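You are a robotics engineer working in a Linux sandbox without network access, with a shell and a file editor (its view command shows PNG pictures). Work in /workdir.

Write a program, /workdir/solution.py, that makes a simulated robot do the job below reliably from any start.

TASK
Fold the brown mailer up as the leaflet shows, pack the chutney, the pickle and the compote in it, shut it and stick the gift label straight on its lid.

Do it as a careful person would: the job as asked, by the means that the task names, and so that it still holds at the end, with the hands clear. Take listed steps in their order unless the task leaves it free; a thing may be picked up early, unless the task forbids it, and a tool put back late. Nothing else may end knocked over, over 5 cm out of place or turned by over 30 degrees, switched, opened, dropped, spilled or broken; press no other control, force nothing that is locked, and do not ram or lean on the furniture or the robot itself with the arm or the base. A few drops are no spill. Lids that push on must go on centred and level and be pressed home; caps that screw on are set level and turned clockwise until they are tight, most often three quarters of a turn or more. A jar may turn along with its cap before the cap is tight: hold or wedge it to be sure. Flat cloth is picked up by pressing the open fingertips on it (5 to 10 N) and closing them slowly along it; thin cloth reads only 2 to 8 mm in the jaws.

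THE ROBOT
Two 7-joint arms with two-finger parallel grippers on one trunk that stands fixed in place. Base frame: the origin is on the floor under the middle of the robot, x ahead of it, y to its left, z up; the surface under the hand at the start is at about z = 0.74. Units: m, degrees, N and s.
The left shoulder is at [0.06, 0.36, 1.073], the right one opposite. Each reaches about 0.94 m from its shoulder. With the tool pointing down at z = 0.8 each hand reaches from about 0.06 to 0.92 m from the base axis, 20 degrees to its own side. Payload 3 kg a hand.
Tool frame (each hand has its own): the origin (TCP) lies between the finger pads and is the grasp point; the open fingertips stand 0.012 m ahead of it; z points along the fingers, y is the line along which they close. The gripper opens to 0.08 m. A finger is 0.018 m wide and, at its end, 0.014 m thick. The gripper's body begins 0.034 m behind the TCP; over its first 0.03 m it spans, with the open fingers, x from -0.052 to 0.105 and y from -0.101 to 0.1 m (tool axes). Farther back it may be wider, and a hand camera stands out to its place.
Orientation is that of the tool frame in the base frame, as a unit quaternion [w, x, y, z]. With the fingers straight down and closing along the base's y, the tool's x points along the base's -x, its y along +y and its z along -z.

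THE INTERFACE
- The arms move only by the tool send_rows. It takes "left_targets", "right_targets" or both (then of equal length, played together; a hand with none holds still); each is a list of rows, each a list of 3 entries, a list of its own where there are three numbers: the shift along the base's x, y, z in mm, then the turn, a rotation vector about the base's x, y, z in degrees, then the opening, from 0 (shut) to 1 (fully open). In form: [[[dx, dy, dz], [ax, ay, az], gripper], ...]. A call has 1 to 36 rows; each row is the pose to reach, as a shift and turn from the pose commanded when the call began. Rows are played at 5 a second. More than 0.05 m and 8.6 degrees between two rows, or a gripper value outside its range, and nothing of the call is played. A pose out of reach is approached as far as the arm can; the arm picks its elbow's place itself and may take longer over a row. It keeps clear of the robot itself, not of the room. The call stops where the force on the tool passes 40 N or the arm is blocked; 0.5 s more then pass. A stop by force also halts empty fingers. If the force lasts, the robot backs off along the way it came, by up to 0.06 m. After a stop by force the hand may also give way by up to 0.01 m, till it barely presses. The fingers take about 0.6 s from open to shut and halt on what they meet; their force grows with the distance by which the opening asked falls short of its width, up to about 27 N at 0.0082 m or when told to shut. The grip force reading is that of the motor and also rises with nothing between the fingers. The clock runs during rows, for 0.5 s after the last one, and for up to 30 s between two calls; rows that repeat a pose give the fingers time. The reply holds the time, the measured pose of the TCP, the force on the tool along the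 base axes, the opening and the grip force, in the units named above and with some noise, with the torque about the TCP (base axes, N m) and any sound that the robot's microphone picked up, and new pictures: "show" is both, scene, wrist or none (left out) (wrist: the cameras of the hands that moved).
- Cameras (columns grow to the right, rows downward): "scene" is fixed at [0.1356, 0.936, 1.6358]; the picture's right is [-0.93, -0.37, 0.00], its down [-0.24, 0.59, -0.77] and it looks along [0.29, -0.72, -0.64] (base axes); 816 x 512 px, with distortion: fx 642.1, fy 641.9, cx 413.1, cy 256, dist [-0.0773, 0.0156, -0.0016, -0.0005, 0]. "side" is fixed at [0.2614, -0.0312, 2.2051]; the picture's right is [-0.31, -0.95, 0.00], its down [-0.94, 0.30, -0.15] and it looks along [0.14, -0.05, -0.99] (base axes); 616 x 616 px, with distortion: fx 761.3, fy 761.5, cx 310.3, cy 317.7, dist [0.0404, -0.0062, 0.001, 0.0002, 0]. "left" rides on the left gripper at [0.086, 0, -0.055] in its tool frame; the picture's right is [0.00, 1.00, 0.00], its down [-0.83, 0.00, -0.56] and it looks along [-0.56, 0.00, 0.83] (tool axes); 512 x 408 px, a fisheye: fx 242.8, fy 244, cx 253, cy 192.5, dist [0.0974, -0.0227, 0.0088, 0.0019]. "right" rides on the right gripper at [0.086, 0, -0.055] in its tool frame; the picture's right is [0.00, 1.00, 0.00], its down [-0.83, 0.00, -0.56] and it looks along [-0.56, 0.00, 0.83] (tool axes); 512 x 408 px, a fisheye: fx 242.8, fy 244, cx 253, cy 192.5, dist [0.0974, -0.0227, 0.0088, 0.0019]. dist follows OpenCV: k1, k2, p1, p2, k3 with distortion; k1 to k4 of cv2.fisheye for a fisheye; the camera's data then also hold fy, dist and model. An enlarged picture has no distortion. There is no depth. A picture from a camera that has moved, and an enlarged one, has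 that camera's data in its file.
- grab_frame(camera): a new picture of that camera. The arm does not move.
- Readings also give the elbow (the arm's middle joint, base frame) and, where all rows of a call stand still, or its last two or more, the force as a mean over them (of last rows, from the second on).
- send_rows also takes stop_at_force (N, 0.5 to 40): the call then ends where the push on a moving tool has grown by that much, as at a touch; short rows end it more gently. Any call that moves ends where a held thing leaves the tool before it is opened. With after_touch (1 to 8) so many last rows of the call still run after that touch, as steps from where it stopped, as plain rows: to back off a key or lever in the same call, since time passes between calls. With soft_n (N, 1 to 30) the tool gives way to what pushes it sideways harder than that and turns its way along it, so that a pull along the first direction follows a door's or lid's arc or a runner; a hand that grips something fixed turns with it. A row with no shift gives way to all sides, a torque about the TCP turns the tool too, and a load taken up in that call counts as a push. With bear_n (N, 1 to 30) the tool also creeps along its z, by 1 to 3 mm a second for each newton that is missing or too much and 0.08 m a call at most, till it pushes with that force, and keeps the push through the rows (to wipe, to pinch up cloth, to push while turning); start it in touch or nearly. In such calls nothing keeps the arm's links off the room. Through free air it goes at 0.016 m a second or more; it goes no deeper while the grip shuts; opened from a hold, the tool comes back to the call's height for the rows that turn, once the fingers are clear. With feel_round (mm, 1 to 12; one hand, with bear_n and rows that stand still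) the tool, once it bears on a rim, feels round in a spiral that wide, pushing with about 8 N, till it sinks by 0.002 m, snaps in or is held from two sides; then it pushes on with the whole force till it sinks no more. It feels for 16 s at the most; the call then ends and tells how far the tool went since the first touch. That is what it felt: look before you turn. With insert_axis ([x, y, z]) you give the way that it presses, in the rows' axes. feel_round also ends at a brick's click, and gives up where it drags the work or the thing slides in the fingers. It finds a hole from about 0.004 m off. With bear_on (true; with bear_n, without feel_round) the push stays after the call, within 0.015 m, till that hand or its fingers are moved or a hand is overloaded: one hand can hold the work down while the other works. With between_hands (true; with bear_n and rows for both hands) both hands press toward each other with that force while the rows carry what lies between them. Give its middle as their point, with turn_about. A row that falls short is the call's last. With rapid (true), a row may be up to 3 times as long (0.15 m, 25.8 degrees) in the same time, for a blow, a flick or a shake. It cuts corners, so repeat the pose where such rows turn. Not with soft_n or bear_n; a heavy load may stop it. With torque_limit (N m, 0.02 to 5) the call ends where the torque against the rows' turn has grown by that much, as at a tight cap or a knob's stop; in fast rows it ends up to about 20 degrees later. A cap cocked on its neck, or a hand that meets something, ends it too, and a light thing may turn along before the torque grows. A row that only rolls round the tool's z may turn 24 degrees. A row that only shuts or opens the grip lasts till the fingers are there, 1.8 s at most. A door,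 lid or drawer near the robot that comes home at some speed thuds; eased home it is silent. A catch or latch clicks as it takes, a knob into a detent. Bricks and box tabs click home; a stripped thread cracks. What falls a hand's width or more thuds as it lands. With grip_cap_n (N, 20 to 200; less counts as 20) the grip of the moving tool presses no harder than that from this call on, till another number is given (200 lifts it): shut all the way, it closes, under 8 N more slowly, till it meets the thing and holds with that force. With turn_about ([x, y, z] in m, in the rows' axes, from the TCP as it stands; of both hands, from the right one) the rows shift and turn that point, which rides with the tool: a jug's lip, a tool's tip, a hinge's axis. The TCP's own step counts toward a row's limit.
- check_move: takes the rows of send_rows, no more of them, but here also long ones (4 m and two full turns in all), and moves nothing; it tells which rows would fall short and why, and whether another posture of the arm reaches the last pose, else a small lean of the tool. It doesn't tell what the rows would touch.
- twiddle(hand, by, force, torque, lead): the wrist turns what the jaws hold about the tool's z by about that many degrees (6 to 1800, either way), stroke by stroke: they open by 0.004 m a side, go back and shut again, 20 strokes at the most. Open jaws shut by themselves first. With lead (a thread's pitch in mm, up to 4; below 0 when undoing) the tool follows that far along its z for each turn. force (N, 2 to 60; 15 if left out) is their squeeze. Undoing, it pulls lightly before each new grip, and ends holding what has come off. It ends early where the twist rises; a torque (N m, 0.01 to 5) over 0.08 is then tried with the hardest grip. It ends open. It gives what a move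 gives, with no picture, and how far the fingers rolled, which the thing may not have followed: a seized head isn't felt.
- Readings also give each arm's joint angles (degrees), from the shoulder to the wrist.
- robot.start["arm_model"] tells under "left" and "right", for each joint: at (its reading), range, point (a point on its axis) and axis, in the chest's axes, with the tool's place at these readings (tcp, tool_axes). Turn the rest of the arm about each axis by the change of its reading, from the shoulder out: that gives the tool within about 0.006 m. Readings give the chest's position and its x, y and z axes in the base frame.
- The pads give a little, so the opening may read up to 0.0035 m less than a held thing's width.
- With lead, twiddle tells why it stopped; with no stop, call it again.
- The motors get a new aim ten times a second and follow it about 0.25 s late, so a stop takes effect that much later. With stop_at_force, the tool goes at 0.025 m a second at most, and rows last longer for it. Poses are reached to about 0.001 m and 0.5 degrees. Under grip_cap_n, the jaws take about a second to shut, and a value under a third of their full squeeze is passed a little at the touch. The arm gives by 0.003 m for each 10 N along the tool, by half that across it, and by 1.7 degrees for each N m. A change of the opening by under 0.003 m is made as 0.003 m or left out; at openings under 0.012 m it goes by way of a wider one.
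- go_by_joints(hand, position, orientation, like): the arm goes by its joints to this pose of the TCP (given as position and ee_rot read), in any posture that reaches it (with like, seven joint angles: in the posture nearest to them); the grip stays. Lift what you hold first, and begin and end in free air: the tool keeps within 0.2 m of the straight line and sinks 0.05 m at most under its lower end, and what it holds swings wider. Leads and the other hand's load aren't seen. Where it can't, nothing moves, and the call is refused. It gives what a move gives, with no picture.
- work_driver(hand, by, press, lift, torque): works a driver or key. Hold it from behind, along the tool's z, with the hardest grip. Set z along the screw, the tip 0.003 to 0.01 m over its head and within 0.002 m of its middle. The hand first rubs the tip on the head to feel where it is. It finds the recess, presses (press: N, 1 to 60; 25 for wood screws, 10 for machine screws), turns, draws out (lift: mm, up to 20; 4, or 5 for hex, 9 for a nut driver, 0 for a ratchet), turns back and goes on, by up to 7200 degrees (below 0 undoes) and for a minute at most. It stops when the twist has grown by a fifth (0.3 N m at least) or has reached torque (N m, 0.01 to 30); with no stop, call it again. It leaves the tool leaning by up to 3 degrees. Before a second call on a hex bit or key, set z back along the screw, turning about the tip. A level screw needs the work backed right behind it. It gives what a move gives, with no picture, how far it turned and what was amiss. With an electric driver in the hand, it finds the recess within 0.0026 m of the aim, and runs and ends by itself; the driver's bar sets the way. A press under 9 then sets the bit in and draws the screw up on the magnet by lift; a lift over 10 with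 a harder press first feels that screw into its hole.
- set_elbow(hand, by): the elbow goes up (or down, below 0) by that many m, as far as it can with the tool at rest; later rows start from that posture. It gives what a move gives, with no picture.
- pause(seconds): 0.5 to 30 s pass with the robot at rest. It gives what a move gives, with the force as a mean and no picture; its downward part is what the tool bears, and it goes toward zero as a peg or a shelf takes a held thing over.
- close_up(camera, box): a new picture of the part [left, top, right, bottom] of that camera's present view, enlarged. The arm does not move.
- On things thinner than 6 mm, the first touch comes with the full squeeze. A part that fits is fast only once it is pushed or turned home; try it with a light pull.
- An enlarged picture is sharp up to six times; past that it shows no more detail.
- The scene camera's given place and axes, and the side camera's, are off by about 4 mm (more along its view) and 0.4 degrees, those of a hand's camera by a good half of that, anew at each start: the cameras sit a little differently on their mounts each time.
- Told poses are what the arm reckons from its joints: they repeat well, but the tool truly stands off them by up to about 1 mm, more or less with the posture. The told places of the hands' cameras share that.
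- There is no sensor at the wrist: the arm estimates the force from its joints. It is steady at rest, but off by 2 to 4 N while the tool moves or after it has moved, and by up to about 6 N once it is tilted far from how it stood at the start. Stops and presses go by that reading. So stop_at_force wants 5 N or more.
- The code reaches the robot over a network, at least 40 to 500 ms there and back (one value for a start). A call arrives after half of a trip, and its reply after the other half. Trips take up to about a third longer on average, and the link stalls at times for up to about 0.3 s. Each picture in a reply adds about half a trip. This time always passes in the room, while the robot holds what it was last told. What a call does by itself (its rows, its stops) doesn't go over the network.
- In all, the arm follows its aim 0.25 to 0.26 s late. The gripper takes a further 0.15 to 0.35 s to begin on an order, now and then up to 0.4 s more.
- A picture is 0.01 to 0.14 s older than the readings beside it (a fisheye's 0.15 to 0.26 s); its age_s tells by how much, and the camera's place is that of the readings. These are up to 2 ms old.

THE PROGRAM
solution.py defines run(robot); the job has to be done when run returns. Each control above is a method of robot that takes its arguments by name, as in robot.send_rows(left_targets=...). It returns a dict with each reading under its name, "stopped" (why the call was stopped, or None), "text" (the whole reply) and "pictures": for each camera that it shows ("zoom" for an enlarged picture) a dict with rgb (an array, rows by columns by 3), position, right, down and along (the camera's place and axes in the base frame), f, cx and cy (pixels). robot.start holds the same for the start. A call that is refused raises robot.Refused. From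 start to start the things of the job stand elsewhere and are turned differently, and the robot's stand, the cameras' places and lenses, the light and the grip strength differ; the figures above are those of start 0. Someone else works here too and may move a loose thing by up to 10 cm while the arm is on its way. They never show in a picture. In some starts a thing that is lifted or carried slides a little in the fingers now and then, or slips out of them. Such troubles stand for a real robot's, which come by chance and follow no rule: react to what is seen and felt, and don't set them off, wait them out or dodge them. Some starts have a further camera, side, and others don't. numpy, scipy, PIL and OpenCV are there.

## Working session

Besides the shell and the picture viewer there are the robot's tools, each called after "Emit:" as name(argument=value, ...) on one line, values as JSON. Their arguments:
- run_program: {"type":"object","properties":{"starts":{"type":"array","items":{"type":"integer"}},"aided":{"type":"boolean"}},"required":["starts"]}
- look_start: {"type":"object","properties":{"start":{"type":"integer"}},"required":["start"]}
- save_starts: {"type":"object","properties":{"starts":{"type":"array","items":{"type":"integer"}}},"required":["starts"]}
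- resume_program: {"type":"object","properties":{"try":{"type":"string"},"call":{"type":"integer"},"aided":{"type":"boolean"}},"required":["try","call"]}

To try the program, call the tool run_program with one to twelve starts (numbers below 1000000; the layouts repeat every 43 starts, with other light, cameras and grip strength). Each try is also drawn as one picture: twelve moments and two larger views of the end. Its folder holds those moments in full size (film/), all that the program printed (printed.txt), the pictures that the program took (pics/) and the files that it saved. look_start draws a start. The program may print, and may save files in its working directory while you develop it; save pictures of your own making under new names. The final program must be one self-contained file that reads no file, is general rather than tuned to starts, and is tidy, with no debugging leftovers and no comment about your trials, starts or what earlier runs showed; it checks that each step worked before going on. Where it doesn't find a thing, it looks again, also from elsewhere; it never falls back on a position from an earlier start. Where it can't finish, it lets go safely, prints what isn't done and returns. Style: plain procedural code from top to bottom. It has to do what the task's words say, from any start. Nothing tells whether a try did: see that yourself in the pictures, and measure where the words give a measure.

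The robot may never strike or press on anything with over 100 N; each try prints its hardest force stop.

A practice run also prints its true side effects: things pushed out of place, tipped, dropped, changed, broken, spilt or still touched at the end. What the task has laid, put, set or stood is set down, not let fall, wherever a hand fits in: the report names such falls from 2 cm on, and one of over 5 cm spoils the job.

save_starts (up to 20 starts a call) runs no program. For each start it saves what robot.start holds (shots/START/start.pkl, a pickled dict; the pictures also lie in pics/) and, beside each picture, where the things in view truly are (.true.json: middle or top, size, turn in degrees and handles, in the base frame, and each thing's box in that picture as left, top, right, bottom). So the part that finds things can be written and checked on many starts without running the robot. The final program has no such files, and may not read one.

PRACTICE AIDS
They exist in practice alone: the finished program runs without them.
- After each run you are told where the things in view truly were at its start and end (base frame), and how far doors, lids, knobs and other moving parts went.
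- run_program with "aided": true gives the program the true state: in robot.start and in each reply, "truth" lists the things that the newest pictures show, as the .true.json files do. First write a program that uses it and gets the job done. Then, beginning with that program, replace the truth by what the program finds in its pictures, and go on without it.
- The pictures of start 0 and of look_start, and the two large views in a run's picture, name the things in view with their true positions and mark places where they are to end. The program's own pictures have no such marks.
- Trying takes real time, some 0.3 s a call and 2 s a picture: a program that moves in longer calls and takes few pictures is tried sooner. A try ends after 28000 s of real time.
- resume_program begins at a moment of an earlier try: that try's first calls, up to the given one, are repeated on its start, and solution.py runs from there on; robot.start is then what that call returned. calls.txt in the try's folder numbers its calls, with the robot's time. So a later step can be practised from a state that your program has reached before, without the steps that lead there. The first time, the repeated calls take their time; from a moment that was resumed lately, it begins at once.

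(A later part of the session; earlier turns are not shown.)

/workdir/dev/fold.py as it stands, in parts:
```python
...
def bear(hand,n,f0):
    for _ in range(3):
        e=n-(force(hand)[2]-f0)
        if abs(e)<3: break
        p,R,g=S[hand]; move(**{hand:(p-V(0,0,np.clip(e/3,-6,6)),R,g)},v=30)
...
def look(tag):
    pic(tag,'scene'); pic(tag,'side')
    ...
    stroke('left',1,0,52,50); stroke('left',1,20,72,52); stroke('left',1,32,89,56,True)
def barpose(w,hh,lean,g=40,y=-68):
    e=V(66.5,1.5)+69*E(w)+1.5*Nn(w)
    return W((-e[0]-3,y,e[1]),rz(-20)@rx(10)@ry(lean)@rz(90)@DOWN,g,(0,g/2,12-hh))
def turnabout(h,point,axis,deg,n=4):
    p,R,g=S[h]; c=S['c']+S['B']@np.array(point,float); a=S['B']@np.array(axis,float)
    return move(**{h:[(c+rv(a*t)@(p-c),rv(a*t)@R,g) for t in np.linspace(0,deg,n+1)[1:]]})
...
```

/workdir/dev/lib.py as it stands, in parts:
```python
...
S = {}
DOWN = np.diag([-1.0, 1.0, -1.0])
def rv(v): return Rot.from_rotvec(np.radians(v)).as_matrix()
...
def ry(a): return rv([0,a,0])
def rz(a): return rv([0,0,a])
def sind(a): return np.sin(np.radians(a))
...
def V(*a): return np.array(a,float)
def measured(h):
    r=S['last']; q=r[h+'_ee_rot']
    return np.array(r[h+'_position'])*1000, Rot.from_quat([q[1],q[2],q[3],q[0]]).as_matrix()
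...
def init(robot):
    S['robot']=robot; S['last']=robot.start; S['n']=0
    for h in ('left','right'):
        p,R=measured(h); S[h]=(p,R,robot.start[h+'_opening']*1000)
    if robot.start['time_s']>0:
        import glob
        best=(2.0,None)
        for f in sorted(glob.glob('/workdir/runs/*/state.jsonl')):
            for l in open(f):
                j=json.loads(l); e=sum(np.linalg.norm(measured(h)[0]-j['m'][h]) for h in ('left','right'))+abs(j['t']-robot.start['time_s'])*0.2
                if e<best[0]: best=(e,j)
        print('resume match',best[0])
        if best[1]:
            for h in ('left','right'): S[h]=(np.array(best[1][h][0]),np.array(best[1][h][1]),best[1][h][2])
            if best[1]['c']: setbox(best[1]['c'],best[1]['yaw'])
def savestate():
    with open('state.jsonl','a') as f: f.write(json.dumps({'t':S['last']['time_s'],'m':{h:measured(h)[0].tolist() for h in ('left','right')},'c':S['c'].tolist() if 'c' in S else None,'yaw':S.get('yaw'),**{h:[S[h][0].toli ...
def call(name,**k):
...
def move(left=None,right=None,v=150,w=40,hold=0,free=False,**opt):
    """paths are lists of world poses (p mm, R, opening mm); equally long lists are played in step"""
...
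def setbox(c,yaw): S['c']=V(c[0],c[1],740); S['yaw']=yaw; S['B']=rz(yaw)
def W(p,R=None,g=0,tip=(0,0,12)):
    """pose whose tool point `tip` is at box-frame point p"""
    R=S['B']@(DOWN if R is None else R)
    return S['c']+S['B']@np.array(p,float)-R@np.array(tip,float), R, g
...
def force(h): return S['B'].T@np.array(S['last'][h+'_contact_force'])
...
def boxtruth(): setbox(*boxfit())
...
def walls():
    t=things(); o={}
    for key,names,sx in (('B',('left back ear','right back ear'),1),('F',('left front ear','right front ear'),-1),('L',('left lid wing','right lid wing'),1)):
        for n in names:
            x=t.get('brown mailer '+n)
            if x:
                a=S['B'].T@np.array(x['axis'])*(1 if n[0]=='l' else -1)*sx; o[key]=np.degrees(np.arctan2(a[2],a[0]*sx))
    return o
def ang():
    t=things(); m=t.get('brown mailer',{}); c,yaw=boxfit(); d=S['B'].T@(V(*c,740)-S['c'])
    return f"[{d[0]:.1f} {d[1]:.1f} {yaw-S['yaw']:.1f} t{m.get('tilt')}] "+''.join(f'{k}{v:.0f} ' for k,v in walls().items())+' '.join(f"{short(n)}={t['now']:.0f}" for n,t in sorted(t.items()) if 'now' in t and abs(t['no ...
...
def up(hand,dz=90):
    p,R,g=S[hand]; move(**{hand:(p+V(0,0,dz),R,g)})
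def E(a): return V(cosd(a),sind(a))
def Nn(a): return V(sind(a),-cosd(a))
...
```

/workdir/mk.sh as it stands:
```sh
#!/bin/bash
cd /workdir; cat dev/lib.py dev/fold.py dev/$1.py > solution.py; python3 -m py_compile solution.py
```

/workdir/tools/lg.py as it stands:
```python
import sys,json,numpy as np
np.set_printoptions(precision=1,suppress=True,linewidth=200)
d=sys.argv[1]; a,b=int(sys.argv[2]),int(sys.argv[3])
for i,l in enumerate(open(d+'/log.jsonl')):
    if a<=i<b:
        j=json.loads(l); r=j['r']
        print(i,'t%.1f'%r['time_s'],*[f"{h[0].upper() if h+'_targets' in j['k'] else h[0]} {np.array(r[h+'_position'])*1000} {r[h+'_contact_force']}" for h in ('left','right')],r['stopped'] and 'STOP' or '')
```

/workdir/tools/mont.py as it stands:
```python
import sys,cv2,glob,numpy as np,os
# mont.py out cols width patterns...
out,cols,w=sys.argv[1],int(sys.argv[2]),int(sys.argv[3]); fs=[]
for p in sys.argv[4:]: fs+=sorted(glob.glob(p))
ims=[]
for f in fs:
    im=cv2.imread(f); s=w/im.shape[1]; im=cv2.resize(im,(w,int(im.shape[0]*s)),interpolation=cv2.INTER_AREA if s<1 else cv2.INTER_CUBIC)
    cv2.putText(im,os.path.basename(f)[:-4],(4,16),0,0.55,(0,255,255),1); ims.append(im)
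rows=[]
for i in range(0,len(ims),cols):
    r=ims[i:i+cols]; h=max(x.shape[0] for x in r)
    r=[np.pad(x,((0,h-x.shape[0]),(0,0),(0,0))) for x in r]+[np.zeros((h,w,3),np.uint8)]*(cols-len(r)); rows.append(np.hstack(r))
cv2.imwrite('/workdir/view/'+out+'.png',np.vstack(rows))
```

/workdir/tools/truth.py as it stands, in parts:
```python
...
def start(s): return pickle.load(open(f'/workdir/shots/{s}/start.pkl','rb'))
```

Emit:
resume_program(try="029_start12", call=76, aided=true)

```text
start 12: the program ran to its end; ended at 193 s after 20 calls; force stops 1, the hardest at 40 N; side effects: jam box right back ear is still touched; picture: runs/032_start12/film.png
truly, at the start (base frame, m): brown mailer middle [0.461, -0.05, 0.741], turned -81.0 degrees; chutney middle [0.749, 0.117, 0.762], turned -11.0 degrees; brown mailer inside top [0.465, -0.05, 0.743], turned -81.0 degrees; pickle middle [0.563, 0.342, 0.762], turned -173.0 degrees; compote middle [0.644, 0.242, 0.762], turned -111.0 degrees; gift label middle [0.583, -0.459, 0.815], turned -76.0 degrees; brown mailer left inner wall middle [0.426, 0.165, 0.742], turned to 0.0 degrees (shut 90.0, open 0.0); brown mailer left back ear middle [0.538, 0.099, 0.742], turned to 0.0 degrees (shut 90.0, open 0.0); brown mailer left wall top middle [0.432, 0.128, 0.742], turned to 0.0 degrees (shut 90.0, open 0.0); brown mailer left outer wall middle [0.438, 0.091, 0.742], turned to 0.0 degrees (shut 90.0, open 0.0); brown mailer right wall top middle [0.491, -0.229, 0.742], turned to 0.0 degrees (shut 90.0, open 0.0); brown mailer right outer wall middle [0.485, -0.191, 0.742], turned to 0.0 degrees (shut 90.0, open 0.0); brown mailer right inner wall middle [0.497, -0.265, 0.742], turned to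 0.0 degrees (shut 90.0, open 0.0); brown mailer left lid wing middle [0.64, 0.104, 0.742], turned to 0.0 degrees (shut 90.0, open 0.0); brown mailer right front ear middle [0.385, -0.2, 0.741], turned to 0.0 degrees (shut 90.0, open 0.0); brown mailer right back ear middle [0.582, -0.167, 0.742], turned to 0.0 degrees (shut 90.0, open 0.0)
truly, at the end (base frame, m): brown mailer middle [0.463, -0.053, 0.741], turned -78.0 degrees; chutney middle [0.749, 0.118, 0.762], turned -11.0 degrees; brown mailer inside top [0.467, -0.052, 0.743], turned -78.0 degrees; pickle middle [0.563, 0.342, 0.762], turned -173.0 degrees; compote middle [0.644, 0.242, 0.762], turned -111.0 degrees; gift label middle [0.583, -0.459, 0.815], turned -76.0 degrees; brown mailer right front ear middle [0.406, -0.172, 0.784], turned to 89.9 degrees (shut 90.0, open 0.0); brown mailer left lid wing middle [0.498, 0.08, 0.876], turned to 1.2 degrees (shut 90.0, open 0.0); brown mailer left back ear middle [0.476, 0.057, 0.774], turned to 89.4 degrees (shut 90.0, open 0.0); brown mailer front wall middle [0.369, -0.073, 0.758], turned to 29.7 degrees (shut 90.0, open 0.0); brown mailer right back ear middle [0.519, -0.147, 0.774], turned to 92.3 degrees (shut 90.0, open 0.0); brown mailer right outer wall middle [0.493, -0.193, 0.742], turned to 0.5 degrees (shut 90.0, open 0.0); brown mailer left outer wall middle [0.434, 0.087, 0.742], turned to 0.0 degrees (shut 90.0, open 0.0); brown mailer left front ear middle [0.363, 0.034, 0.784], turned to 88.2 degrees (shut 90.0, open 0.0); brown mailer lid middle [0.524, -0.04, 0.875], turned to -0.2 degrees (shut 90.0, open 0.0); brown mailer left wall top middle [0.426, 0.124, 0.742], turned to 0.5 degrees (shut 90.0, open 0.0)
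truly, parts that move: brown mailer left inner wall turns from 90 (shut) to 0 (open) degrees: 0 at the start, 0 to 27.9 on the way, 27.8 at the end; brown mailer left back ear turns from 90 (shut) to 0 (open) degrees: 0 at the start, 0 to 90.4 on the way, 89.4 at the end; brown mailer left wall top turns from 90 (shut) to 0 (open) degrees: 0 at the start, 0 to 0.5 on the way, 0.5 at the end; brown mailer left outer wall turns from 90 (shut) to 0 (open) degrees: 0 at the start, 0 to 0.6 on the way, 0 at the end; brown mailer right wall top turns from 90 (shut) to 0 (open) degrees: 0 at the start, 0 to 0.5 on the way, 0.5 at the end; brown mailer right outer wall turns from 90 (shut) to 0 (open) degrees: 0 at the start, 0 to 0.7 on the way, 0.5 at the end; brown mailer right inner wall turns from 90 (shut) to 0 (open) degrees: 0 at the start, 0 to 26.6 on the way, 26.6 at the end; brown mailer left lid wing turns from 90 (shut) to 0 (open) degrees: 0 at the start, 0 to 1.2 on the way, 1.2 at the end
resume match 0.506449510224529
  i    rwt lbe row riw low rbe lwt rfe lfe llw
[0.0 0.0 0.0 t0] B78 F39 L78 riw=27
[7.8 1.7 9.6] [0.0 0.0 0.0 t0] B89 F38 L89 riw=27
  STOP stopped in row 10 (right hand): the force on the tool passed its limit at 40 N (the readin
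[3.2 -0.8 0.8 t2] B94 F29 L94 BACK=92 FRONT=31 liw=28
60 [-0.  -0.1  0.6] [-0.3  1.9  2.6] [4.0 -2.0 0.8 t3] B94 F28 L95 BACK=92 FRONT=31 liw=28
90 [1.1 0.4 0.3] [-0.1  1.5  1. ] [4.1 -1.9 0.9 t2] B94 F28 L95 FRONT=31 liw=28
tilt [ 0.5 -0.9  0.2] [-0.5  1.6  1.6] [3.8 -1.9 0.7 t2] B94 F28 L95 FRONT=31 liw=28
28 [ 0.6 -0.9  0.3] [0.6 1.6 1.2] [4.1 -1.9 0.9 t2] B94 F28 L95 FRONT=31 liw=28
31 [ 2.3 -0.7  4.2] [-0.   1.9  0.2] [3.3 -1.7 1.0 t2] B94 F29 L94 FRONT=31 liw=28
34 [ 2.6 -0.8  7.5] [-0.5  1.  -0.7] [3.3 -1.7 1.0 t2] B94 F29 L94 FRONT=30 liw=28
37 [ 2.9 -1.  10.2] [-1.   1.  -1.3] [3.1 -1.6 1.3 t1] B93 F29 L94 FRONT=30 liw=28
40 [ 5.7 -2.1 13.1] [-1.   2.5 -1.5] [2.8 -1.6 1.1 t1] B93 F29 L93 FRONT=30 liw=28
43 [ 5.  -3.2 15.1] [-0.5  1.3 -1.4] [2.4 -1.5 1.0 t1] B92 F30 L92 FRONT=30 lfe=88 liw=28
open [ 4.1 -2.3 14.1] [2.4 -1.6 1.0 t0] B92 F30 L92 FRONT=30 lfe=88 liw=28
  SHORT ['left hand out of reach, approached as far as the arm can: row 3 (row 3: the arm would meet the other arm; short by 0.01 m and 0.0 degrees)']
up [ 3.4 -2.6 13.9] [2.1 -1.6 0.8 t0] B92 F30 L92 FRONT=30 lfe=88
```

```bash
cd /workdir; python3 tools/mont.py m 2 800 'runs/032_start12/v02*' 'runs/032_start12/v03*'; python3 tools/lg.py runs/032_start12 0 5
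```

```text
0 t175.8 L [457.1  54.7 785.6] [7.3, 3.1, 9.6] r [ 492.8 -213.5  756.8] [-5.0, -0.4, 25.4] 
1 t176.9 l [455.1  53.7 785.4] [1.3, 3.1, 10.0] R [ 491.6 -212.9  806.9] [0.5, 0.3, 0.3] 
2 t179.8 l [454.7  53.8 786.5] [-0.9, 1.1, 1.7] R [ 366.6 -149.1  794.4] [0.2, 1.2, 0.8] STOP
3 t181.1 l [455.   53.2 786.8] [-0.7, 1.8, 2.6] R [ 390.7 -141.6  800.1] [0.0, -0.1, 0.6] 
4 t182.3 l [455.1  53.2 786.8] [-0.4, 1.4, 1.0] R [ 424.7 -133.4  801.9] [1.0, 0.6, 0.3] 
```

View /workdir/view/m.png

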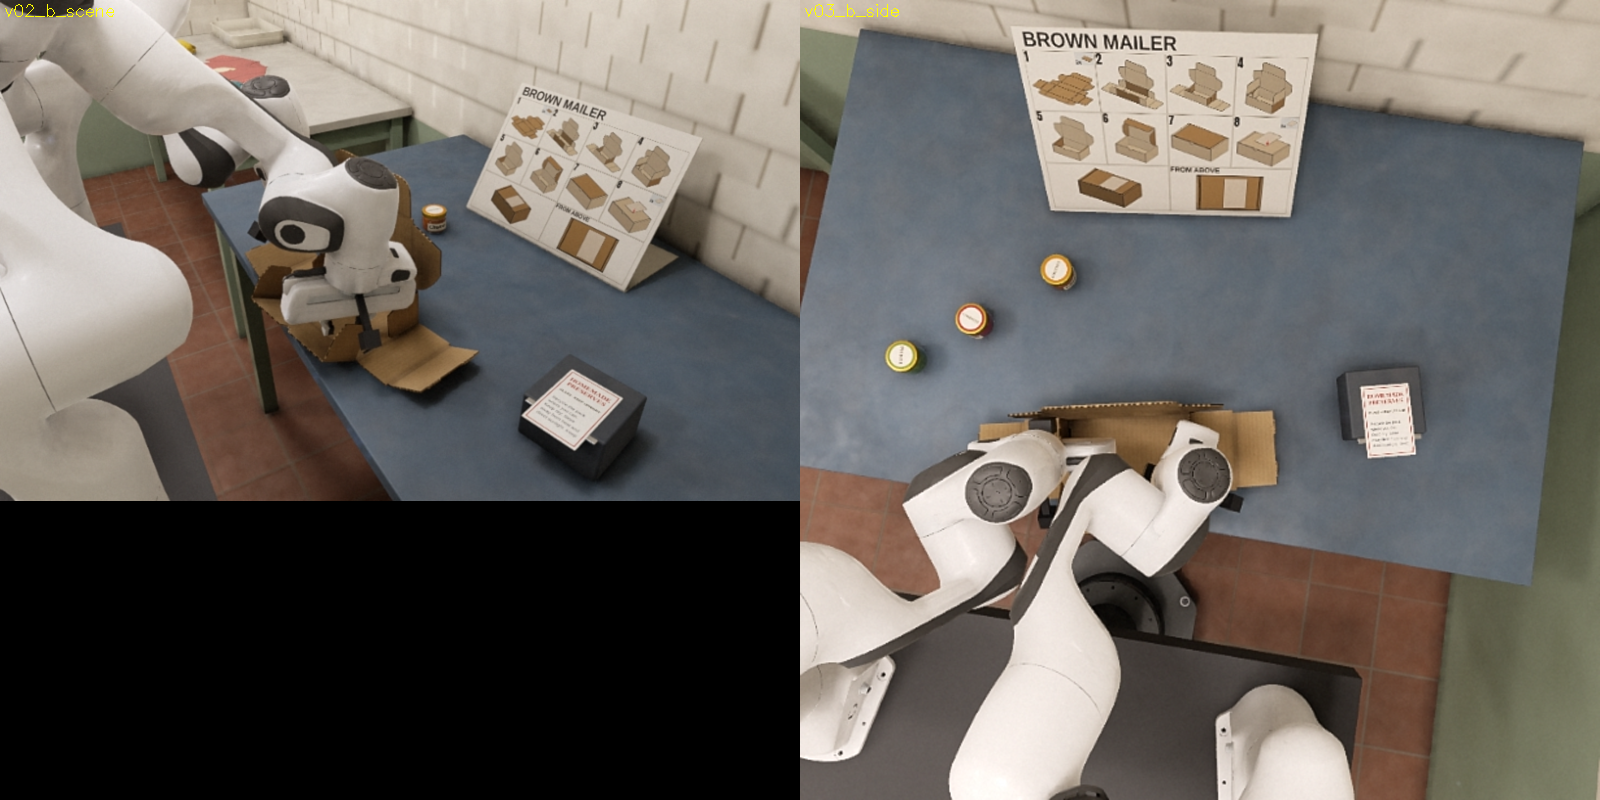

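```bash
cd /workdir; python3 - <<'EOF'
import json,numpy as np,pickle
np.set_printoptions(precision=0,suppress=True,linewidth=200)
for d,step in (('runs/029_start12',5),('runs/032_start12',2)):
  for i,l in enumerate(open(d+'/log.jsonl')):
    if i%step: continue
    r=json.loads(l)['r']
    print(i,*[f"{h[0]} {np.array(r[h+'_position'])*1000} e{np.array(r[h+'_elbow'])*1000} q{np.array(r[h+'_joint angles'])}" for h in ('left','right')])
s=pickle.load(open('shots/12/start.pkl','rb')); print(s['arm_model']['right'])
EOF
```

```text
0 l [ 400.  420. 1100.] e[ -72.  368. 1371.] q[ -1. -38.  -8. 150.  -5.  69.  -6.] r [ 399. -450. 1100.] e[ -69. -371. 1373.] q[ -2. -38. -11. 149.  -7.  68.  -8.]
5 l [532.  91. 755.] e[ 284.  265. 1291.] q[ 20.  34.   8. 127.  -6.  18.  42.] r [ 497. -265.  756.] e[ 255. -273. 1321.] q[  29.   26.  -13.  140.   55.   21. -135.]
10 l [536.  74. 824.] e[ 261.  308. 1325.] q[  5.  26.  26. 133.  25.  13.  12.] r [ 497. -265.  756.] e[ 254. -274. 1321.] q[  29.   26.  -13.  140.   55.   21. -135.]
15 l [348.  74. 774.] e[ 315.  350. 1276.] q[-14.  44.  63. 150.  69. -26. -26.] r [ 498. -266.  756.] e[ 255. -274. 1321.] q[  29.   26.  -13.  140.   54.   21. -135.]
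20 l [434. 118. 816.] e[ 204.  297. 1359.] q[ 16.  14.  15. 148.  -6.  16.  46.] r [ 498. -266.  756.] e[ 255. -274. 1320.] q[  29.   26.  -13.  140.   54.   21. -135.]
25 l [435. 109. 757.] e[ 282.  315. 1309.] q[ -0.  31.  35. 146.  39.  -5. -91.] r [ 496. -265.  837.] e[ 193. -306. 1366.] q[  34.   12.  -21.  146.   37.   27. -120.]
30 l [435. 109. 757.] e[ 282.  315. 1309.] q[ -0.  31.  35. 146.  39.  -5. -91.] r [ 575. -170.  815.] e[ 239. -238. 1317.] q[ 43.  28. -22. 126.  39.  32. -21.]
35 l [435. 109. 757.] e[ 282.  315. 1309.] q[ -0.  31.  35. 146.  38.  -5. -90.] r [ 392. -193.  754.] e[ 206. -236. 1338.] q[ 43.  21.  -7. 154.  51.   6. -24.]
40 l [436. 110. 757.] e[ 282.  315. 1309.] q[ -0.  31.  34. 146.  38.  -5. -91.] r [ 388. -177.  825.] e[ 149. -289. 1379.] q[ 59.   6. -28. 157.  66.  24. -41.]
45 l [436. 110. 757.] e[ 281.  315. 1309.] q[ -0.  31.  34. 146.  38.  -5. -90.] r [ 344. -177.  812.] e[ -62. -125. 1264.] q[-46. -47. 116. 158. 153.  16. -79.]
50 l [437. 109. 757.] e[ 282.  315. 1308.] q[ -0.  31.  34. 146.  38.  -5. -90.] r [ 407. -167.  806.] e[ 109. -163. 1329.] q[-83. -29. 119. 146.  51.  40. -17.]
55 l [434. 110. 837.] e[ 197.  315. 1366.] q[ -2.  13.  37. 151.  39.   8. -85.] r [ 492. -213.  757.] e[ 286. -418. 1302.] q[-26.  33.  36. 143.  -4.  10. -91.]
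60 l [510.  64. 808.] e[ 236.  249. 1325.] q[ 31.  25.   2. 130.  -5.  24.  48.] r [ 492. -214.  757.] e[ 286. -418. 1302.] q[-26.  33.  36. 143.  -4.  11. -91.]
65 l [541.  69. 798.] e[ 351.  279. 1198.] q[12. 53. 13. 83. 16. 90. 28.] r [ 493. -214.  757.] e[ 286. -418. 1302.] q[-26.  33.  36. 143.  -4.  11. -91.]
70 l [549.  71. 842.] e[ 307.  278. 1270.] q[15. 38. 11. 98. 13. 74. 29.] r [ 493. -214.  757.] e[ 286. -418. 1302.] q[-26.  33.  36. 143.  -5.  11. -91.]
0 l [457.  55. 786.] e[ 197.  203. 1325.] q[ 56.  25. -18. 140. -17.   8.  69.] r [ 493. -214.  757.] e[ 286. -418. 1301.] q[-26.  33.  36. 143.  -5.  11. -91.]
2 l [455.  54. 786.] e[ 196.  205. 1326.] q[ 56.  25. -17. 140. -17.   8.  68.] r [ 367. -149.  794.] e[ -30. -109. 1262.] q[ -54.  -47.  118.  154.  122.   24. -124.]
4 l [455.  53. 787.] e[ 196.  204. 1326.] q[ 56.  25. -17. 140. -17.   8.  68.] r [ 425. -133.  802.] e[  58. -113. 1287.] q[ -72.  -42.  114.  146.   88.   39. -111.]
6 l [455.  53. 787.] e[ 196.  204. 1326.] q[ 56.  25. -17. 140. -17.   8.  68.] r [ 421. -131.  792.] e[  93. -114. 1285.] q[ -80.  -42.  116.  142.   78.   52. -108.]
8 l [455.  53. 786.] e[ 198.  207. 1326.] q[ 54.  25. -16. 140. -16.   9.  67.] r [ 422. -131.  788.] e[  92. -112. 1283.] q[ -80.  -42.  116.  142.   80.   51. -109.]
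10 l [454.  53. 786.] e[ 200.  209. 1326.] q[ 53.  25. -15. 140. -16.  10.  67.] r [ 423. -130.  785.] e[  90. -110. 1280.] q[ -80.  -43.  117.  142.   81.   50. -110.]
12 l [455.  53. 787.] e[ 197.  205. 1326.] q[ 55.  25. -17. 140. -17.   8.  68.] r [ 423. -130.  783.] e[  90. -108. 1279.] q[ -80.  -43.  117.  142.   82.   50. -110.]
{'at': [11.21, -16.32, 7.82, 143.64, 2.75, 52.6, 17.02], 'range': [[-164.0, 164.0], [-99.0, 99.0], [-164.0, 164.0], [6.0, 174.0], [-164.0, 164.0], [-33.0, 179.0], [-209.0, 119.0]], 'point': [[0.06, -0.36, 0.0], [0.06, -0.36, 0.0], [-0.0271, -0.3773, 0.3033], [0.0477, -0.351, 0.3262], [0.3859, -0.2432, 0.1583], [0.3859, -0.2432, 0.1583], [0.47, -0.2174, 0.0512]], 'axis': [[0.0, 0.0, 1.0], [-0.1944, 0.9809, 0.0], [-0.2756, -0.0546, 0.9597], [-0.3207, 0.9464, -0.0382], [0.7592, 0.2327, -0.6078], [-0.2932, 0.9561, -0.0001], [-0.0005, -0.0003, -1.0]], 'slides': [False, False, False, False, False, False, False], 'tcp': [0.47, -0.2174, -0.0488], 'tool_axes': [[-1.0, -0.0005, 0.0005], [-0.0005, 1.0, -0.0003], [-0.0005, -0.0003, -1.0]]}
```

```bash
cd /workdir; cat >> dev/lib.py <<'EOF'
from scipy.optimize import least_squares
def armfk(h,q):
    m=S['model'][h]; R=np.eye(3); t=np.zeros(3); pts=[]
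    for a,p,d in zip(m['axis'],m['point'],np.array(q)-m['at']):
        p=np.array(p)*1000; pts.append(R@p+t); T=rv(np.array(a)*d); t=t+R@(p-T@p); R=R@T
    C=S['chest'][1]
    return S['chest'][0]+C@(R@(np.array(m['tcp'])*1000)+t), C@R@np.array(m['tool_axes']).T, S['chest'][0]+np.array(pts)@C.T
def swivel(h,pts):
    u=pts[5]-pts[1]; u/=np.linalg.norm(u); e=pts[3]-pts[1]; side=np.cross([0,0,1],u); side/=np.linalg.norm(side)
    return np.degrees(np.arctan2(e@side,e@np.cross(u,side)))*(1 if h=='left' else -1)
def ik(h,pose,sw,q0=None):
    lo,hi=np.array(S['model'][h]['range']).T
    def res(q):
        p,R,pts=armfk(h,q)
        return np.r_[p-pose[0],np.degrees(Rot.from_matrix(R@pose[1].T).as_rotvec())*3,(swivel(h,pts)-sw)*0.2]
    sg=1 if h=='left' else -1; best=None
    for j7 in ((-135,-45,45) if q0 is None else (0,)):
        r=least_squares(res,V(0,25,-10*sg,130,0,25,j7) if q0 is None else q0,bounds=(lo+3,hi-3),max_nfev=60)
        if best is None or r.cost<best.cost-1e-3: best=r
    return best.x,np.sqrt(2*best.cost)
def posture(h,sw=30,pose=None):
    pose=pose or S[h]; q,e=ik(h,pose,sw); x,y,z,w=Rot.from_matrix(pose[1]).as_quat()
    r=call('go_by_joints',hand=h,position=(pose[0]/1000).tolist(),orientation=[w,x,y,z],like=q.tolist())
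    S[h]=(pose[0],pose[1],S[h][2]); savestate(); print('posture',h,q.round(),round(e,1),joints(h))
def joints(h):
    q=np.array(S['last'][h+'_joint angles']); return f"q{q.round().astype(int)} sw{swivel(h,armfk(h,q)[2]):.0f}"
EOF
python3 - <<'EOF'
s=open('/workdir/dev/lib.py').read()
s=s.replace("""    S['robot']=robot; S['last']=robot.start; S['n']=0
""","""    S['robot']=robot; S['last']=robot.start; S['n']=0
    st=robot.start if 'arm_model' in robot.start else pickle.load(open('/workdir/shots/12/start.pkl','rb'))
    S['model']=st['arm_model']; S['chest']=(np.array(robot.start['chest position'])*1000,np.array(robot.start['chest axes']).T)
""")
open('/workdir/dev/lib.py','w').write(s)
EOF
cat > /tmp/t.py <<'EOF'
import pickle,sys
exec(open('/workdir/dev/lib.py').read()); exec(open('/workdir/dev/fold.py').read())
class R: start=pickle.load(open('/workdir/shots/12/start.pkl','rb'))
init(R); print([k for k in R.start]); print(armfk('left',R.start['left_joint angles'])[0],measured('left')[0])
for s in range(0,46,5):
    st=pickle.load(open(f'/workdir/shots/{s}/start.pkl','rb')); print(s,st['chest position'],st['arm_model']['left']['point'][0],st['arm_model']['right']['point'][0])
for bx in (461,500):
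  setbox((bx,-20),5)
  for name,p in (('bar0',barpose(39,10,-25)),('bar1',barpose(90,36,10))):
    for sw in (0,20,40):
        q,e=ik('right',p,sw); print(bx,name,sw,q.round(),round(e,1))
EOF
python3 /tmp/t.py
```

```text
['stopped', 'text', 'time_s', 'left_position', 'left_ee_rot', 'left_contact_force', 'left_torque', 'left_opening', 'left_grasp_force', 'left_joint angles', 'left_elbow', 'right_position', 'right_ee_rot', 'right_contact_force', 'right_torque', 'right_opening', 'right_grasp_force', 'right_joint angles', 'right_elbow', 'chest position', 'chest axes', 'pictures', 'arm_model']
[512.3 202.2 986. ] [512.1 202.4 985.8]
0 [-0.0, 0.0, 1.0731] [0.06, 0.36, 0.0] [0.06, -0.36, 0.0]
5 [-0.0001, 0.0001, 1.073] [0.06, 0.36, 0.0] [0.06, -0.36, 0.0]
10 [0.0, -0.0, 1.0729] [0.06, 0.36, 0.0] [0.06, -0.36, 0.0]
15 [-0.0001, -0.0001, 1.0728] [0.06, 0.36, 0.0] [0.06, -0.36, 0.0]
20 [0.0001, 0.0, 1.0732] [0.06, 0.36, 0.0] [0.06, -0.36, 0.0]
25 [0.0002, 0.0, 1.0729] [0.06, 0.36, 0.0] [0.06, -0.36, 0.0]
30 [-0.0, -0.0001, 1.0728] [0.06, 0.36, 0.0] [0.06, -0.36, 0.0]
35 [-0.0001, -0.0002, 1.0731] [0.06, 0.36, 0.0] [0.06, -0.36, 0.0]
40 [-0.0001, 0.0001, 1.073] [0.06, 0.36, 0.0] [0.06, -0.36, 0.0]
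45 [-0.0001, 0.0001, 1.0728] [0.06, 0.36, 0.0] [0.06, -0.36, 0.0]
461 bar0 0 [ 61.  24.   0. 159.  50. -29. -61.] 0.0
461 bar0 20 [ -21.   24.   55.  153. -115.   32.   66.] 0.0
461 bar0 40 [ -39.   42.   69.  155. -117.   49.   56.] 0.0
461 bar1 0 [ 38.  20.   0. 144.  45.  20. -81.] 0.0
461 bar1 20 [-17.  29.  43. 146. -22.  14. -32.] 0.0
461 bar1 40 [-38.  47.  58. 142. -62.  29.  -5.] 0.0
500 bar0 0 [ 55.  25.   0. 155.  49. -27. -67.] 0.0
500 bar0 20 [ -20.   26.   50.  148. -114.   30.   61.] 0.0
500 bar0 40 [ -39.   43.   67.  150. -117.   47.   51.] 0.0
500 bar1 0 [ 34.  23.   0. 139.  39.  23. -78.] 0.0
500 bar1 20 [-15.  31.  40. 140. -18.  18. -37.] 0.0
500 bar1 40 [-37.  48.  57. 136. -57.  31. -11.] 0.0
```

```bash
cd /workdir; python3 - <<'EOF'
s=open('/workdir/dev/fold.py').read()
a=s.index('def barpose'); b=s.index('def turnabout')
s=s[:a]+'''def barpose(w,hh,lean,yaw,g=40,y=-66):
    e=V(66.5,1.5)+69*E(w)+1.5*Nn(w)
    return W((-e[0]-9*sind(yaw),y,e[1]),rz(-yaw)@ry(lean)@rz(90)@DOWN,g,(0,g/2,12-hh))
def hover(pose,z=170): return (V(pose[0][0],pose[0][1],740+z),pose[1],pose[2])
'''+s[b:]
open('/workdir/dev/fold.py','w').write(s)
EOF
cat > dev/e16.py <<'EOF'
def run(robot):
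    init(robot); call('grab_frame',camera='side'); boxtruth(); print(ang())
    turnabout('left',(66.5,0,1.5),(0,-1,0),91-walls()['B']); print(force('left'),ang()); boxtruth()
    up('right',130); p0=barpose(33,12,-18,0,y=-55)
    move(right=hover(p0)); print(joints('right')); posture('right',35)
    move(right=p0); print(ang(),joints('right'))
    for seg in ((40,50,60),(70,80,90)):
        move(right=[barpose(w,np.interp(w,[40,90],[13,22]),np.interp(w,[40,90],[-18,-3]),0,y=np.interp(w,[60,90],[-55,-66])) for w in seg]); print(seg[-1],force('right'),force('left'),ang())
    move(right=[barpose(90,22,0,22),barpose(90,24,10,22)]); print('tilt',force('right'),force('left'),ang(),joints('right')); f0=force('right')[2]
    for hh in (28,32,36,39,42,45):
        move(right=barpose(90,hh,10,22),v=30); print(hh,force('right'),force('left'),ang())
        if force('right')[2]-f0>20: break
    p,R,g=S['left']; move(left=(p,R,40),hold=3); print('open',force('right'),ang()); up('left',70); print('up',force('right'),ang(),joints('left'))
    look('b')
EOF
./mk.sh e16
```

```text
(no output)
```

Emit:
resume_program(try="029_start12", call=76, aided=true)

```text
start 12: the program ran to its end; ended at 200 s after 19 calls; force stops 1, the hardest at 40 N; side effects: jam box right back ear is still touched; picture: runs/033_start12/film.png
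truly, at the start (base frame, m): brown mailer middle [0.461, -0.05, 0.741], turned -81.0 degrees; chutney middle [0.749, 0.117, 0.762], turned -11.0 degrees; brown mailer inside top [0.465, -0.05, 0.743], turned -81.0 degrees; pickle middle [0.563, 0.342, 0.762], turned -173.0 degrees; compote middle [0.644, 0.242, 0.762], turned -111.0 degrees; gift label middle [0.583, -0.459, 0.815], turned -76.0 degrees; brown mailer left inner wall middle [0.426, 0.165, 0.742], turned to 0.0 degrees (shut 90.0, open 0.0); brown mailer left back ear middle [0.538, 0.099, 0.742], turned to 0.0 degrees (shut 90.0, open 0.0); brown mailer left wall top middle [0.432, 0.128, 0.742], turned to 0.0 degrees (shut 90.0, open 0.0); brown mailer left outer wall middle [0.438, 0.091, 0.742], turned to 0.0 degrees (shut 90.0, open 0.0); brown mailer right wall top middle [0.491, -0.229, 0.742], turned to 0.0 degrees (shut 90.0, open 0.0); brown mailer right outer wall middle [0.485, -0.191, 0.742], turned to 0.0 degrees (shut 90.0, open 0.0); brown mailer right inner wall middle [0.497, -0.265, 0.742], turned to 0.0 degrees (shut 90.0, open 0.0); brown mailer left lid wing middle [0.64, 0.104, 0.742], turned to 0.0 degrees (shut 90.0, open 0.0); brown mailer right front ear middle [0.385, -0.2, 0.741], turned to 0.0 degrees (shut 90.0, open 0.0); brown mailer right back ear middle [0.582, -0.167, 0.742], turned to 0.0 degrees (shut 90.0, open 0.0)
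truly, at the end (base frame, m): brown mailer middle [0.461, -0.054, 0.741], turned -78.0 degrees; chutney middle [0.749, 0.118, 0.762], turned -11.0 degrees; brown mailer inside top [0.465, -0.053, 0.743], turned -78.0 degrees; pickle middle [0.563, 0.342, 0.762], turned -173.0 degrees; compote middle [0.644, 0.242, 0.762], turned -111.0 degrees; gift label middle [0.583, -0.459, 0.815], turned -76.0 degrees; brown mailer right front ear middle [0.404, -0.173, 0.784], turned to 89.9 degrees (shut 90.0, open 0.0); brown mailer left lid wing middle [0.495, 0.08, 0.876], turned to 1.2 degrees (shut 90.0, open 0.0); brown mailer front wall middle [0.367, -0.074, 0.758], turned to 29.4 degrees (shut 90.0, open 0.0); brown mailer left back ear middle [0.473, 0.057, 0.774], turned to 89.0 degrees (shut 90.0, open 0.0); brown mailer right back ear middle [0.518, -0.147, 0.774], turned to 92.5 degrees (shut 90.0, open 0.0); brown mailer right outer wall middle [0.491, -0.193, 0.742], turned to 0.7 degrees (shut 90.0, open 0.0); brown mailer lid middle [0.522, -0.04, 0.875], turned to -0.2 degrees (shut 90.0, open 0.0); brown mailer left front ear middle [0.36, 0.033, 0.784], turned to 88.1 degrees (shut 90.0, open 0.0); brown mailer left outer wall middle [0.431, 0.086, 0.742], turned to 0.3 degrees (shut 90.0, open 0.0); brown mailer right wall top middle [0.499, -0.23, 0.742], turned to 0.5 degrees (shut 90.0, open 0.0)
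truly, parts that move: brown mailer left inner wall turns from 90 (shut) to 0 (open) degrees: 0 at the start, 0 to 27.9 on the way, 27.9 at the end; brown mailer left back ear turns from 90 (shut) to 0 (open) degrees: 0 at the start, 0 to 90.6 on the way, 89 at the end; brown mailer left wall top turns from 90 (shut) to 0 (open) degrees: 0 at the start, 0 to 0.5 on the way, 0.5 at the end; brown mailer left outer wall turns from 90 (shut) to 0 (open) degrees: 0 at the start, 0 to 0.6 on the way, 0.3 at the end; brown mailer right wall top turns from 90 (shut) to 0 (open) degrees: 0 at the start, 0 to 0.5 on the way, 0.5 at the end; brown mailer right outer wall turns from 90 (shut) to 0 (open) degrees: 0 at the start, 0 to 0.8 on the way, 0.7 at the end; brown mailer right inner wall turns from 90 (shut) to 0 (open) degrees: 0 at the start, 0 to 26.6 on the way, 26.6 at the end; brown mailer left lid wing turns from 90 (shut) to 0 (open) degrees: 0 at the start, 0 to 1.2 on the way, 1.2 at the end
resume match 0.506449510224529
[0.0 0.0 0.0 t0] B78 F39 L78 riw=27
[6.4 0.6 9.2] [0.0 0.0 0.0 t0] B89 F38 L89 riw=27
q[ -22  -32   78  163   61   21 -101] sw-31
posture right [103. -36. -74. 161. -79.  40.  -6.] 0.0 q[101 -33 -72 161 -77  37  -7] sw31
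  STOP stopped in row 5 (right hand): the force on the tool passed its limit at 40 N (the reading
[-0.7 -0.5 -0.2 t2] B93 F30 L93 BACK=92 FRONT=32 liw=28 q[ 140  -33 -116  154 -106   32   17] sw30
60 [ 0.1 -0.1 -0.6] [0.2 0.4 2.7] [2.0 -2.2 0.8 t2] B94 F27 L93 BACK=92 FRONT=30 liw=28
90 [-0.6 -0.5 -0.1] [-0.1  0.9  2. ] [2.0 -2.3 0.8 t2] B94 F28 L93 FRONT=30 liw=28
tilt [-0.8  1.1 -0.3] [0.1 1.6 1.5] [2.0 -2.3 0.8 t2] B94 F28 L93 FRONT=30 liw=28 q[ 136  -45 -116  141  -58   43  -10] sw40
28 [-1.2  0.7  0.3] [0.7 1.7 1.5] [2.0 -2.3 0.8 t2] B94 F28 L93 FRONT=30 liw=28
32 [-1.1  0.8  4. ] [-0.1  2.8  1.1] [1.7 -2.2 1.0 t2] B93 F28 L93 FRONT=30 liw=28
36 [0.8 0.  8.4] [-0.8  2.  -0.8] [1.2 -2.3 1.0 t1] B93 F29 L93 FRONT=30 liw=28
39 [ 1.9 -0.6 10.6] [-0.6  1.5 -1.3] [1.0 -1.9 1.3 t1] B93 F29 L92 FRONT=30 liw=28
42 [ 3.5 -0.2 15.4] [-0.1  0.8 -1.8] [1.0 -1.9 1.3 t1] B92 F29 L92 FRONT=29 liw=28 rbe=93
45 [ 4.  -0.4 17.1] [-0.4  0.1 -1.8] [1.0 -1.9 1.3 t1] B92 F29 L92 FRONT=29 liw=28 rbe=93
open [ 2.4  0.2 15.8] [0.1 -1.8 1.2 t0] B92 F29 L92 FRONT=29 lfe=88 liw=28 rbe=92
up [ 2.2 -2.2 16.7] [0.0 -1.7 1.4 t0] B92 F29 L92 FRONT=29 lfe=88 rbe=92 q[ 57  13 -19 143 -18  18  68] sw-4
```

```bash
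cd /workdir
cat > dev/e16.py <<'EOF'
def run(robot):
    init(robot); call('grab_frame',camera='side'); boxtruth(); print(ang())
    turnabout('left',(66.5,0,1.5),(0,-1,0),91-walls()['B']); print(force('left'),ang()); boxtruth()
    up('right',100); p0=barpose(39,16,-8,0,y=-55); p1=(p0[0]-S['B']@V(12,0,0),p0[1],p0[2])
    posture('right',25,W((-30,-230,110),rz(90)@DOWN)); move(right=hover(p1,120)); print(joints('right'))
    move(right=[p1,p0]); print(ang(),joints('right'))
    for seg in ((50,60),(70,80,90)):
        move(right=[barpose(w,np.interp(w,[40,65,90],[16,13,22]),np.interp(w,[40,90],[-8,-2]),0,y=np.interp(w,[60,90],[-55,-66])) for w in seg]); print(seg[-1],force('right'),force('left'),ang())
    move(right=[barpose(90,22,0,22),barpose(90,24,10,22)]); print('tilt',force('right'),force('left'),ang(),joints('right')); f0=force('right')[2]
    for hh in (30,36,40,44,47):
        move(right=barpose(90,hh,10,22),v=30); print(hh,force('right'),force('left'),ang())
        if force('right')[2]-f0>20: break
    p,R,g=S['left']; move(left=(p,R,40),hold=3); print('open',force('right'),ang()); up('left',70); print('up',force('right'),ang(),joints('left'))
    look('b')
EOF
./mk.sh e16
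```

```text
(no output)
```

Emit:
resume_program(try="029_start12", call=76, aided=true)

```text
start 12: the program ran to its end; ended at 194 s after 16 calls; force stops 0; side effects: jam box front is still touched; picture: runs/034_start12/film.png
truly, at the start (base frame, m): brown mailer middle [0.461, -0.05, 0.741], turned -81.0 degrees; chutney middle [0.749, 0.117, 0.762], turned -11.0 degrees; brown mailer inside top [0.465, -0.05, 0.743], turned -81.0 degrees; pickle middle [0.563, 0.342, 0.762], turned -173.0 degrees; compote middle [0.644, 0.242, 0.762], turned -111.0 degrees; gift label middle [0.583, -0.459, 0.815], turned -76.0 degrees; brown mailer left inner wall middle [0.426, 0.165, 0.742], turned to 0.0 degrees (shut 90.0, open 0.0); brown mailer left back ear middle [0.538, 0.099, 0.742], turned to 0.0 degrees (shut 90.0, open 0.0); brown mailer left wall top middle [0.432, 0.128, 0.742], turned to 0.0 degrees (shut 90.0, open 0.0); brown mailer left outer wall middle [0.438, 0.091, 0.742], turned to 0.0 degrees (shut 90.0, open 0.0); brown mailer right wall top middle [0.491, -0.229, 0.742], turned to 0.0 degrees (shut 90.0, open 0.0); brown mailer right outer wall middle [0.485, -0.191, 0.742], turned to 0.0 degrees (shut 90.0, open 0.0); brown mailer right inner wall middle [0.497, -0.265, 0.742], turned to 0.0 degrees (shut 90.0, open 0.0); brown mailer left lid wing middle [0.64, 0.104, 0.742], turned to 0.0 degrees (shut 90.0, open 0.0); brown mailer right front ear middle [0.385, -0.2, 0.741], turned to 0.0 degrees (shut 90.0, open 0.0); brown mailer right back ear middle [0.582, -0.167, 0.742], turned to 0.0 degrees (shut 90.0, open 0.0)
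truly, at the end (base frame, m): brown mailer middle [0.514, -0.067, 0.741], turned -75.0 degrees; chutney middle [0.749, 0.118, 0.762], turned -11.0 degrees; brown mailer inside top [0.518, -0.066, 0.743], turned -75.0 degrees; pickle middle [0.563, 0.342, 0.762], turned -173.0 degrees; compote middle [0.644, 0.242, 0.762], turned -111.0 degrees; gift label middle [0.583, -0.459, 0.815], turned -76.0 degrees; brown mailer front wall middle [0.423, -0.092, 0.761], turned to 33.7 degrees (shut 90.0, open 0.0); brown mailer right front ear middle [0.467, -0.188, 0.785], turned to 89.9 degrees (shut 90.0, open 0.0); brown mailer left front ear middle [0.412, 0.015, 0.785], turned to 89.0 degrees (shut 90.0, open 0.0); brown mailer left outer wall middle [0.478, 0.071, 0.742], turned to 0.0 degrees (shut 90.0, open 0.0); brown mailer left back ear middle [0.556, 0.06, 0.785], turned to 76.4 degrees (shut 90.0, open 0.0); brown mailer left wall top middle [0.468, 0.108, 0.742], turned to 0.5 degrees (shut 90.0, open 0.0); brown mailer left inner wall middle [0.459, 0.14, 0.758], turned to 27.8 degrees (shut 90.0, open 0.0); brown mailer right outer wall middle [0.551, -0.205, 0.742], turned to 0.0 degrees (shut 90.0, open 0.0); brown mailer right wall top middle [0.561, -0.242, 0.742], turned to 0.5 degrees (shut 90.0, open 0.0); brown mailer right back ear middle [0.612, -0.149, 0.786], turned to 90.9 degrees (shut 90.0, open 0.0)
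truly, parts that move: brown mailer left inner wall turns from 90 (shut) to 0 (open) degrees: 0 at the start, 0 to 27.9 on the way, 27.8 at the end; brown mailer left back ear turns from 90 (shut) to 0 (open) degrees: 0 at the start, 0 to 90.5 on the way, 76.4 at the end; brown mailer left wall top turns from 90 (shut) to 0 (open) degrees: 0 at the start, 0 to 0.5 on the way, 0.5 at the end; brown mailer left outer wall turns from 90 (shut) to 0 (open) degrees: 0 at the start, 0 to 0.5 on the way, 0 at the end; brown mailer right wall top turns from 90 (shut) to 0 (open) degrees: 0 at the start, 0 to 0.5 on the way, 0.5 at the end; brown mailer right outer wall turns from 90 (shut) to 0 (open) degrees: 0 at the start, 0 to 0 on the way, 0 at the end; brown mailer right inner wall turns from 90 (shut) to 0 (open) degrees: 0 at the start, 0 to 26.6 on the way, 26.6 at the end; brown mailer left lid wing turns from 90 (shut) to 0 (open) degrees: 0 at the start, 0 to 1.2 on the way, 1.2 at the end
resume match 0.506449510224529
[0.0 0.0 0.0 t0] B78 F39 L78 riw=27
[5.7 0.7 8.8] [0.0 0.0 0.0 t0] B89 F38 L89 riw=27
posture right [-75.  26.  78. 149. -47.  35. -57.] 0.0 q[-75  25  78 149 -46  35 -58] sw24
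q[-68  10  97 161 -46  18 -28] sw10
[-0.9 0.2 0.3 t0] B89 F38 L89 BACK=90 FRONT=39 liw=28 q[-18  24  42 151 -81  17  -1] sw16
60 [-1.  -0.1 -0.3] [-0.   4.   7.8] [5.2 -3.1 3.0 t0] B91 F53 L91 BACK=91 FRONT=53 lbe=88 liw=28
90 [-1.7 -0.9  1.9] [1.2 3.9 5.4] [26.0 -11.1 13.1 t0] B92 F60 L92 BACK=92 FRONT=60 lbe=78 liw=28
tilt [-0.3 -0.9  0.5] [1.4 2.8 6.3] [27.8 -11.6 13.8 t0] B92 F57 L92 BACK=92 FRONT=56 lbe=77 liw=28 q[-32  32  54 143 -39  33 -23] sw26
30 [-2.4 -2.5  3.6] [2.1 3.5 6.4] [29.7 -11.9 14.8 t0] B92 F54 L92 BACK=92 FRONT=53 lbe=76 liw=28
36 [-7.7 -6.3 15. ] [3.  3.3 5.9] [29.7 -11.9 14.8 t0] B92 F51 L92 BACK=92 FRONT=50 lbe=76 liw=28
40 [-11.5  -9.2  24.6] [3.4 3.2 5.7] [29.7 -11.7 14.8 t0] B92 F50 L92 BACK=92 FRONT=49 lbe=76 liw=28
open [-1.1  0.8  1.4] [49.2 -24.5 4.2 t0] B40 F35 BACK=40 FRONT=35 lbe=76 liw=28
up [-0.7  0.2  0.3] [49.7 -24.9 3.9 t0] B40 F34 FRONT=34 lbe=76 liw=28 q[ 60  14 -22 143 -20  16  69] sw-5
```

```bash
cd /workdir; python3 - <<'EOF'
s=open('dev/e16.py').read()
s=s.replace("""    up('right',100); p0=""","""    turnabout('left',(25,105,45),(1,0,0),1.0,1); bear('left',27,0); print('press',force('left'),S['last']['left_torque'],ang())
    up('right',100); p0=""")
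open('dev/e16.py','w').write(s)
EOF
./mk.sh e16
```

```text
(no output)
```

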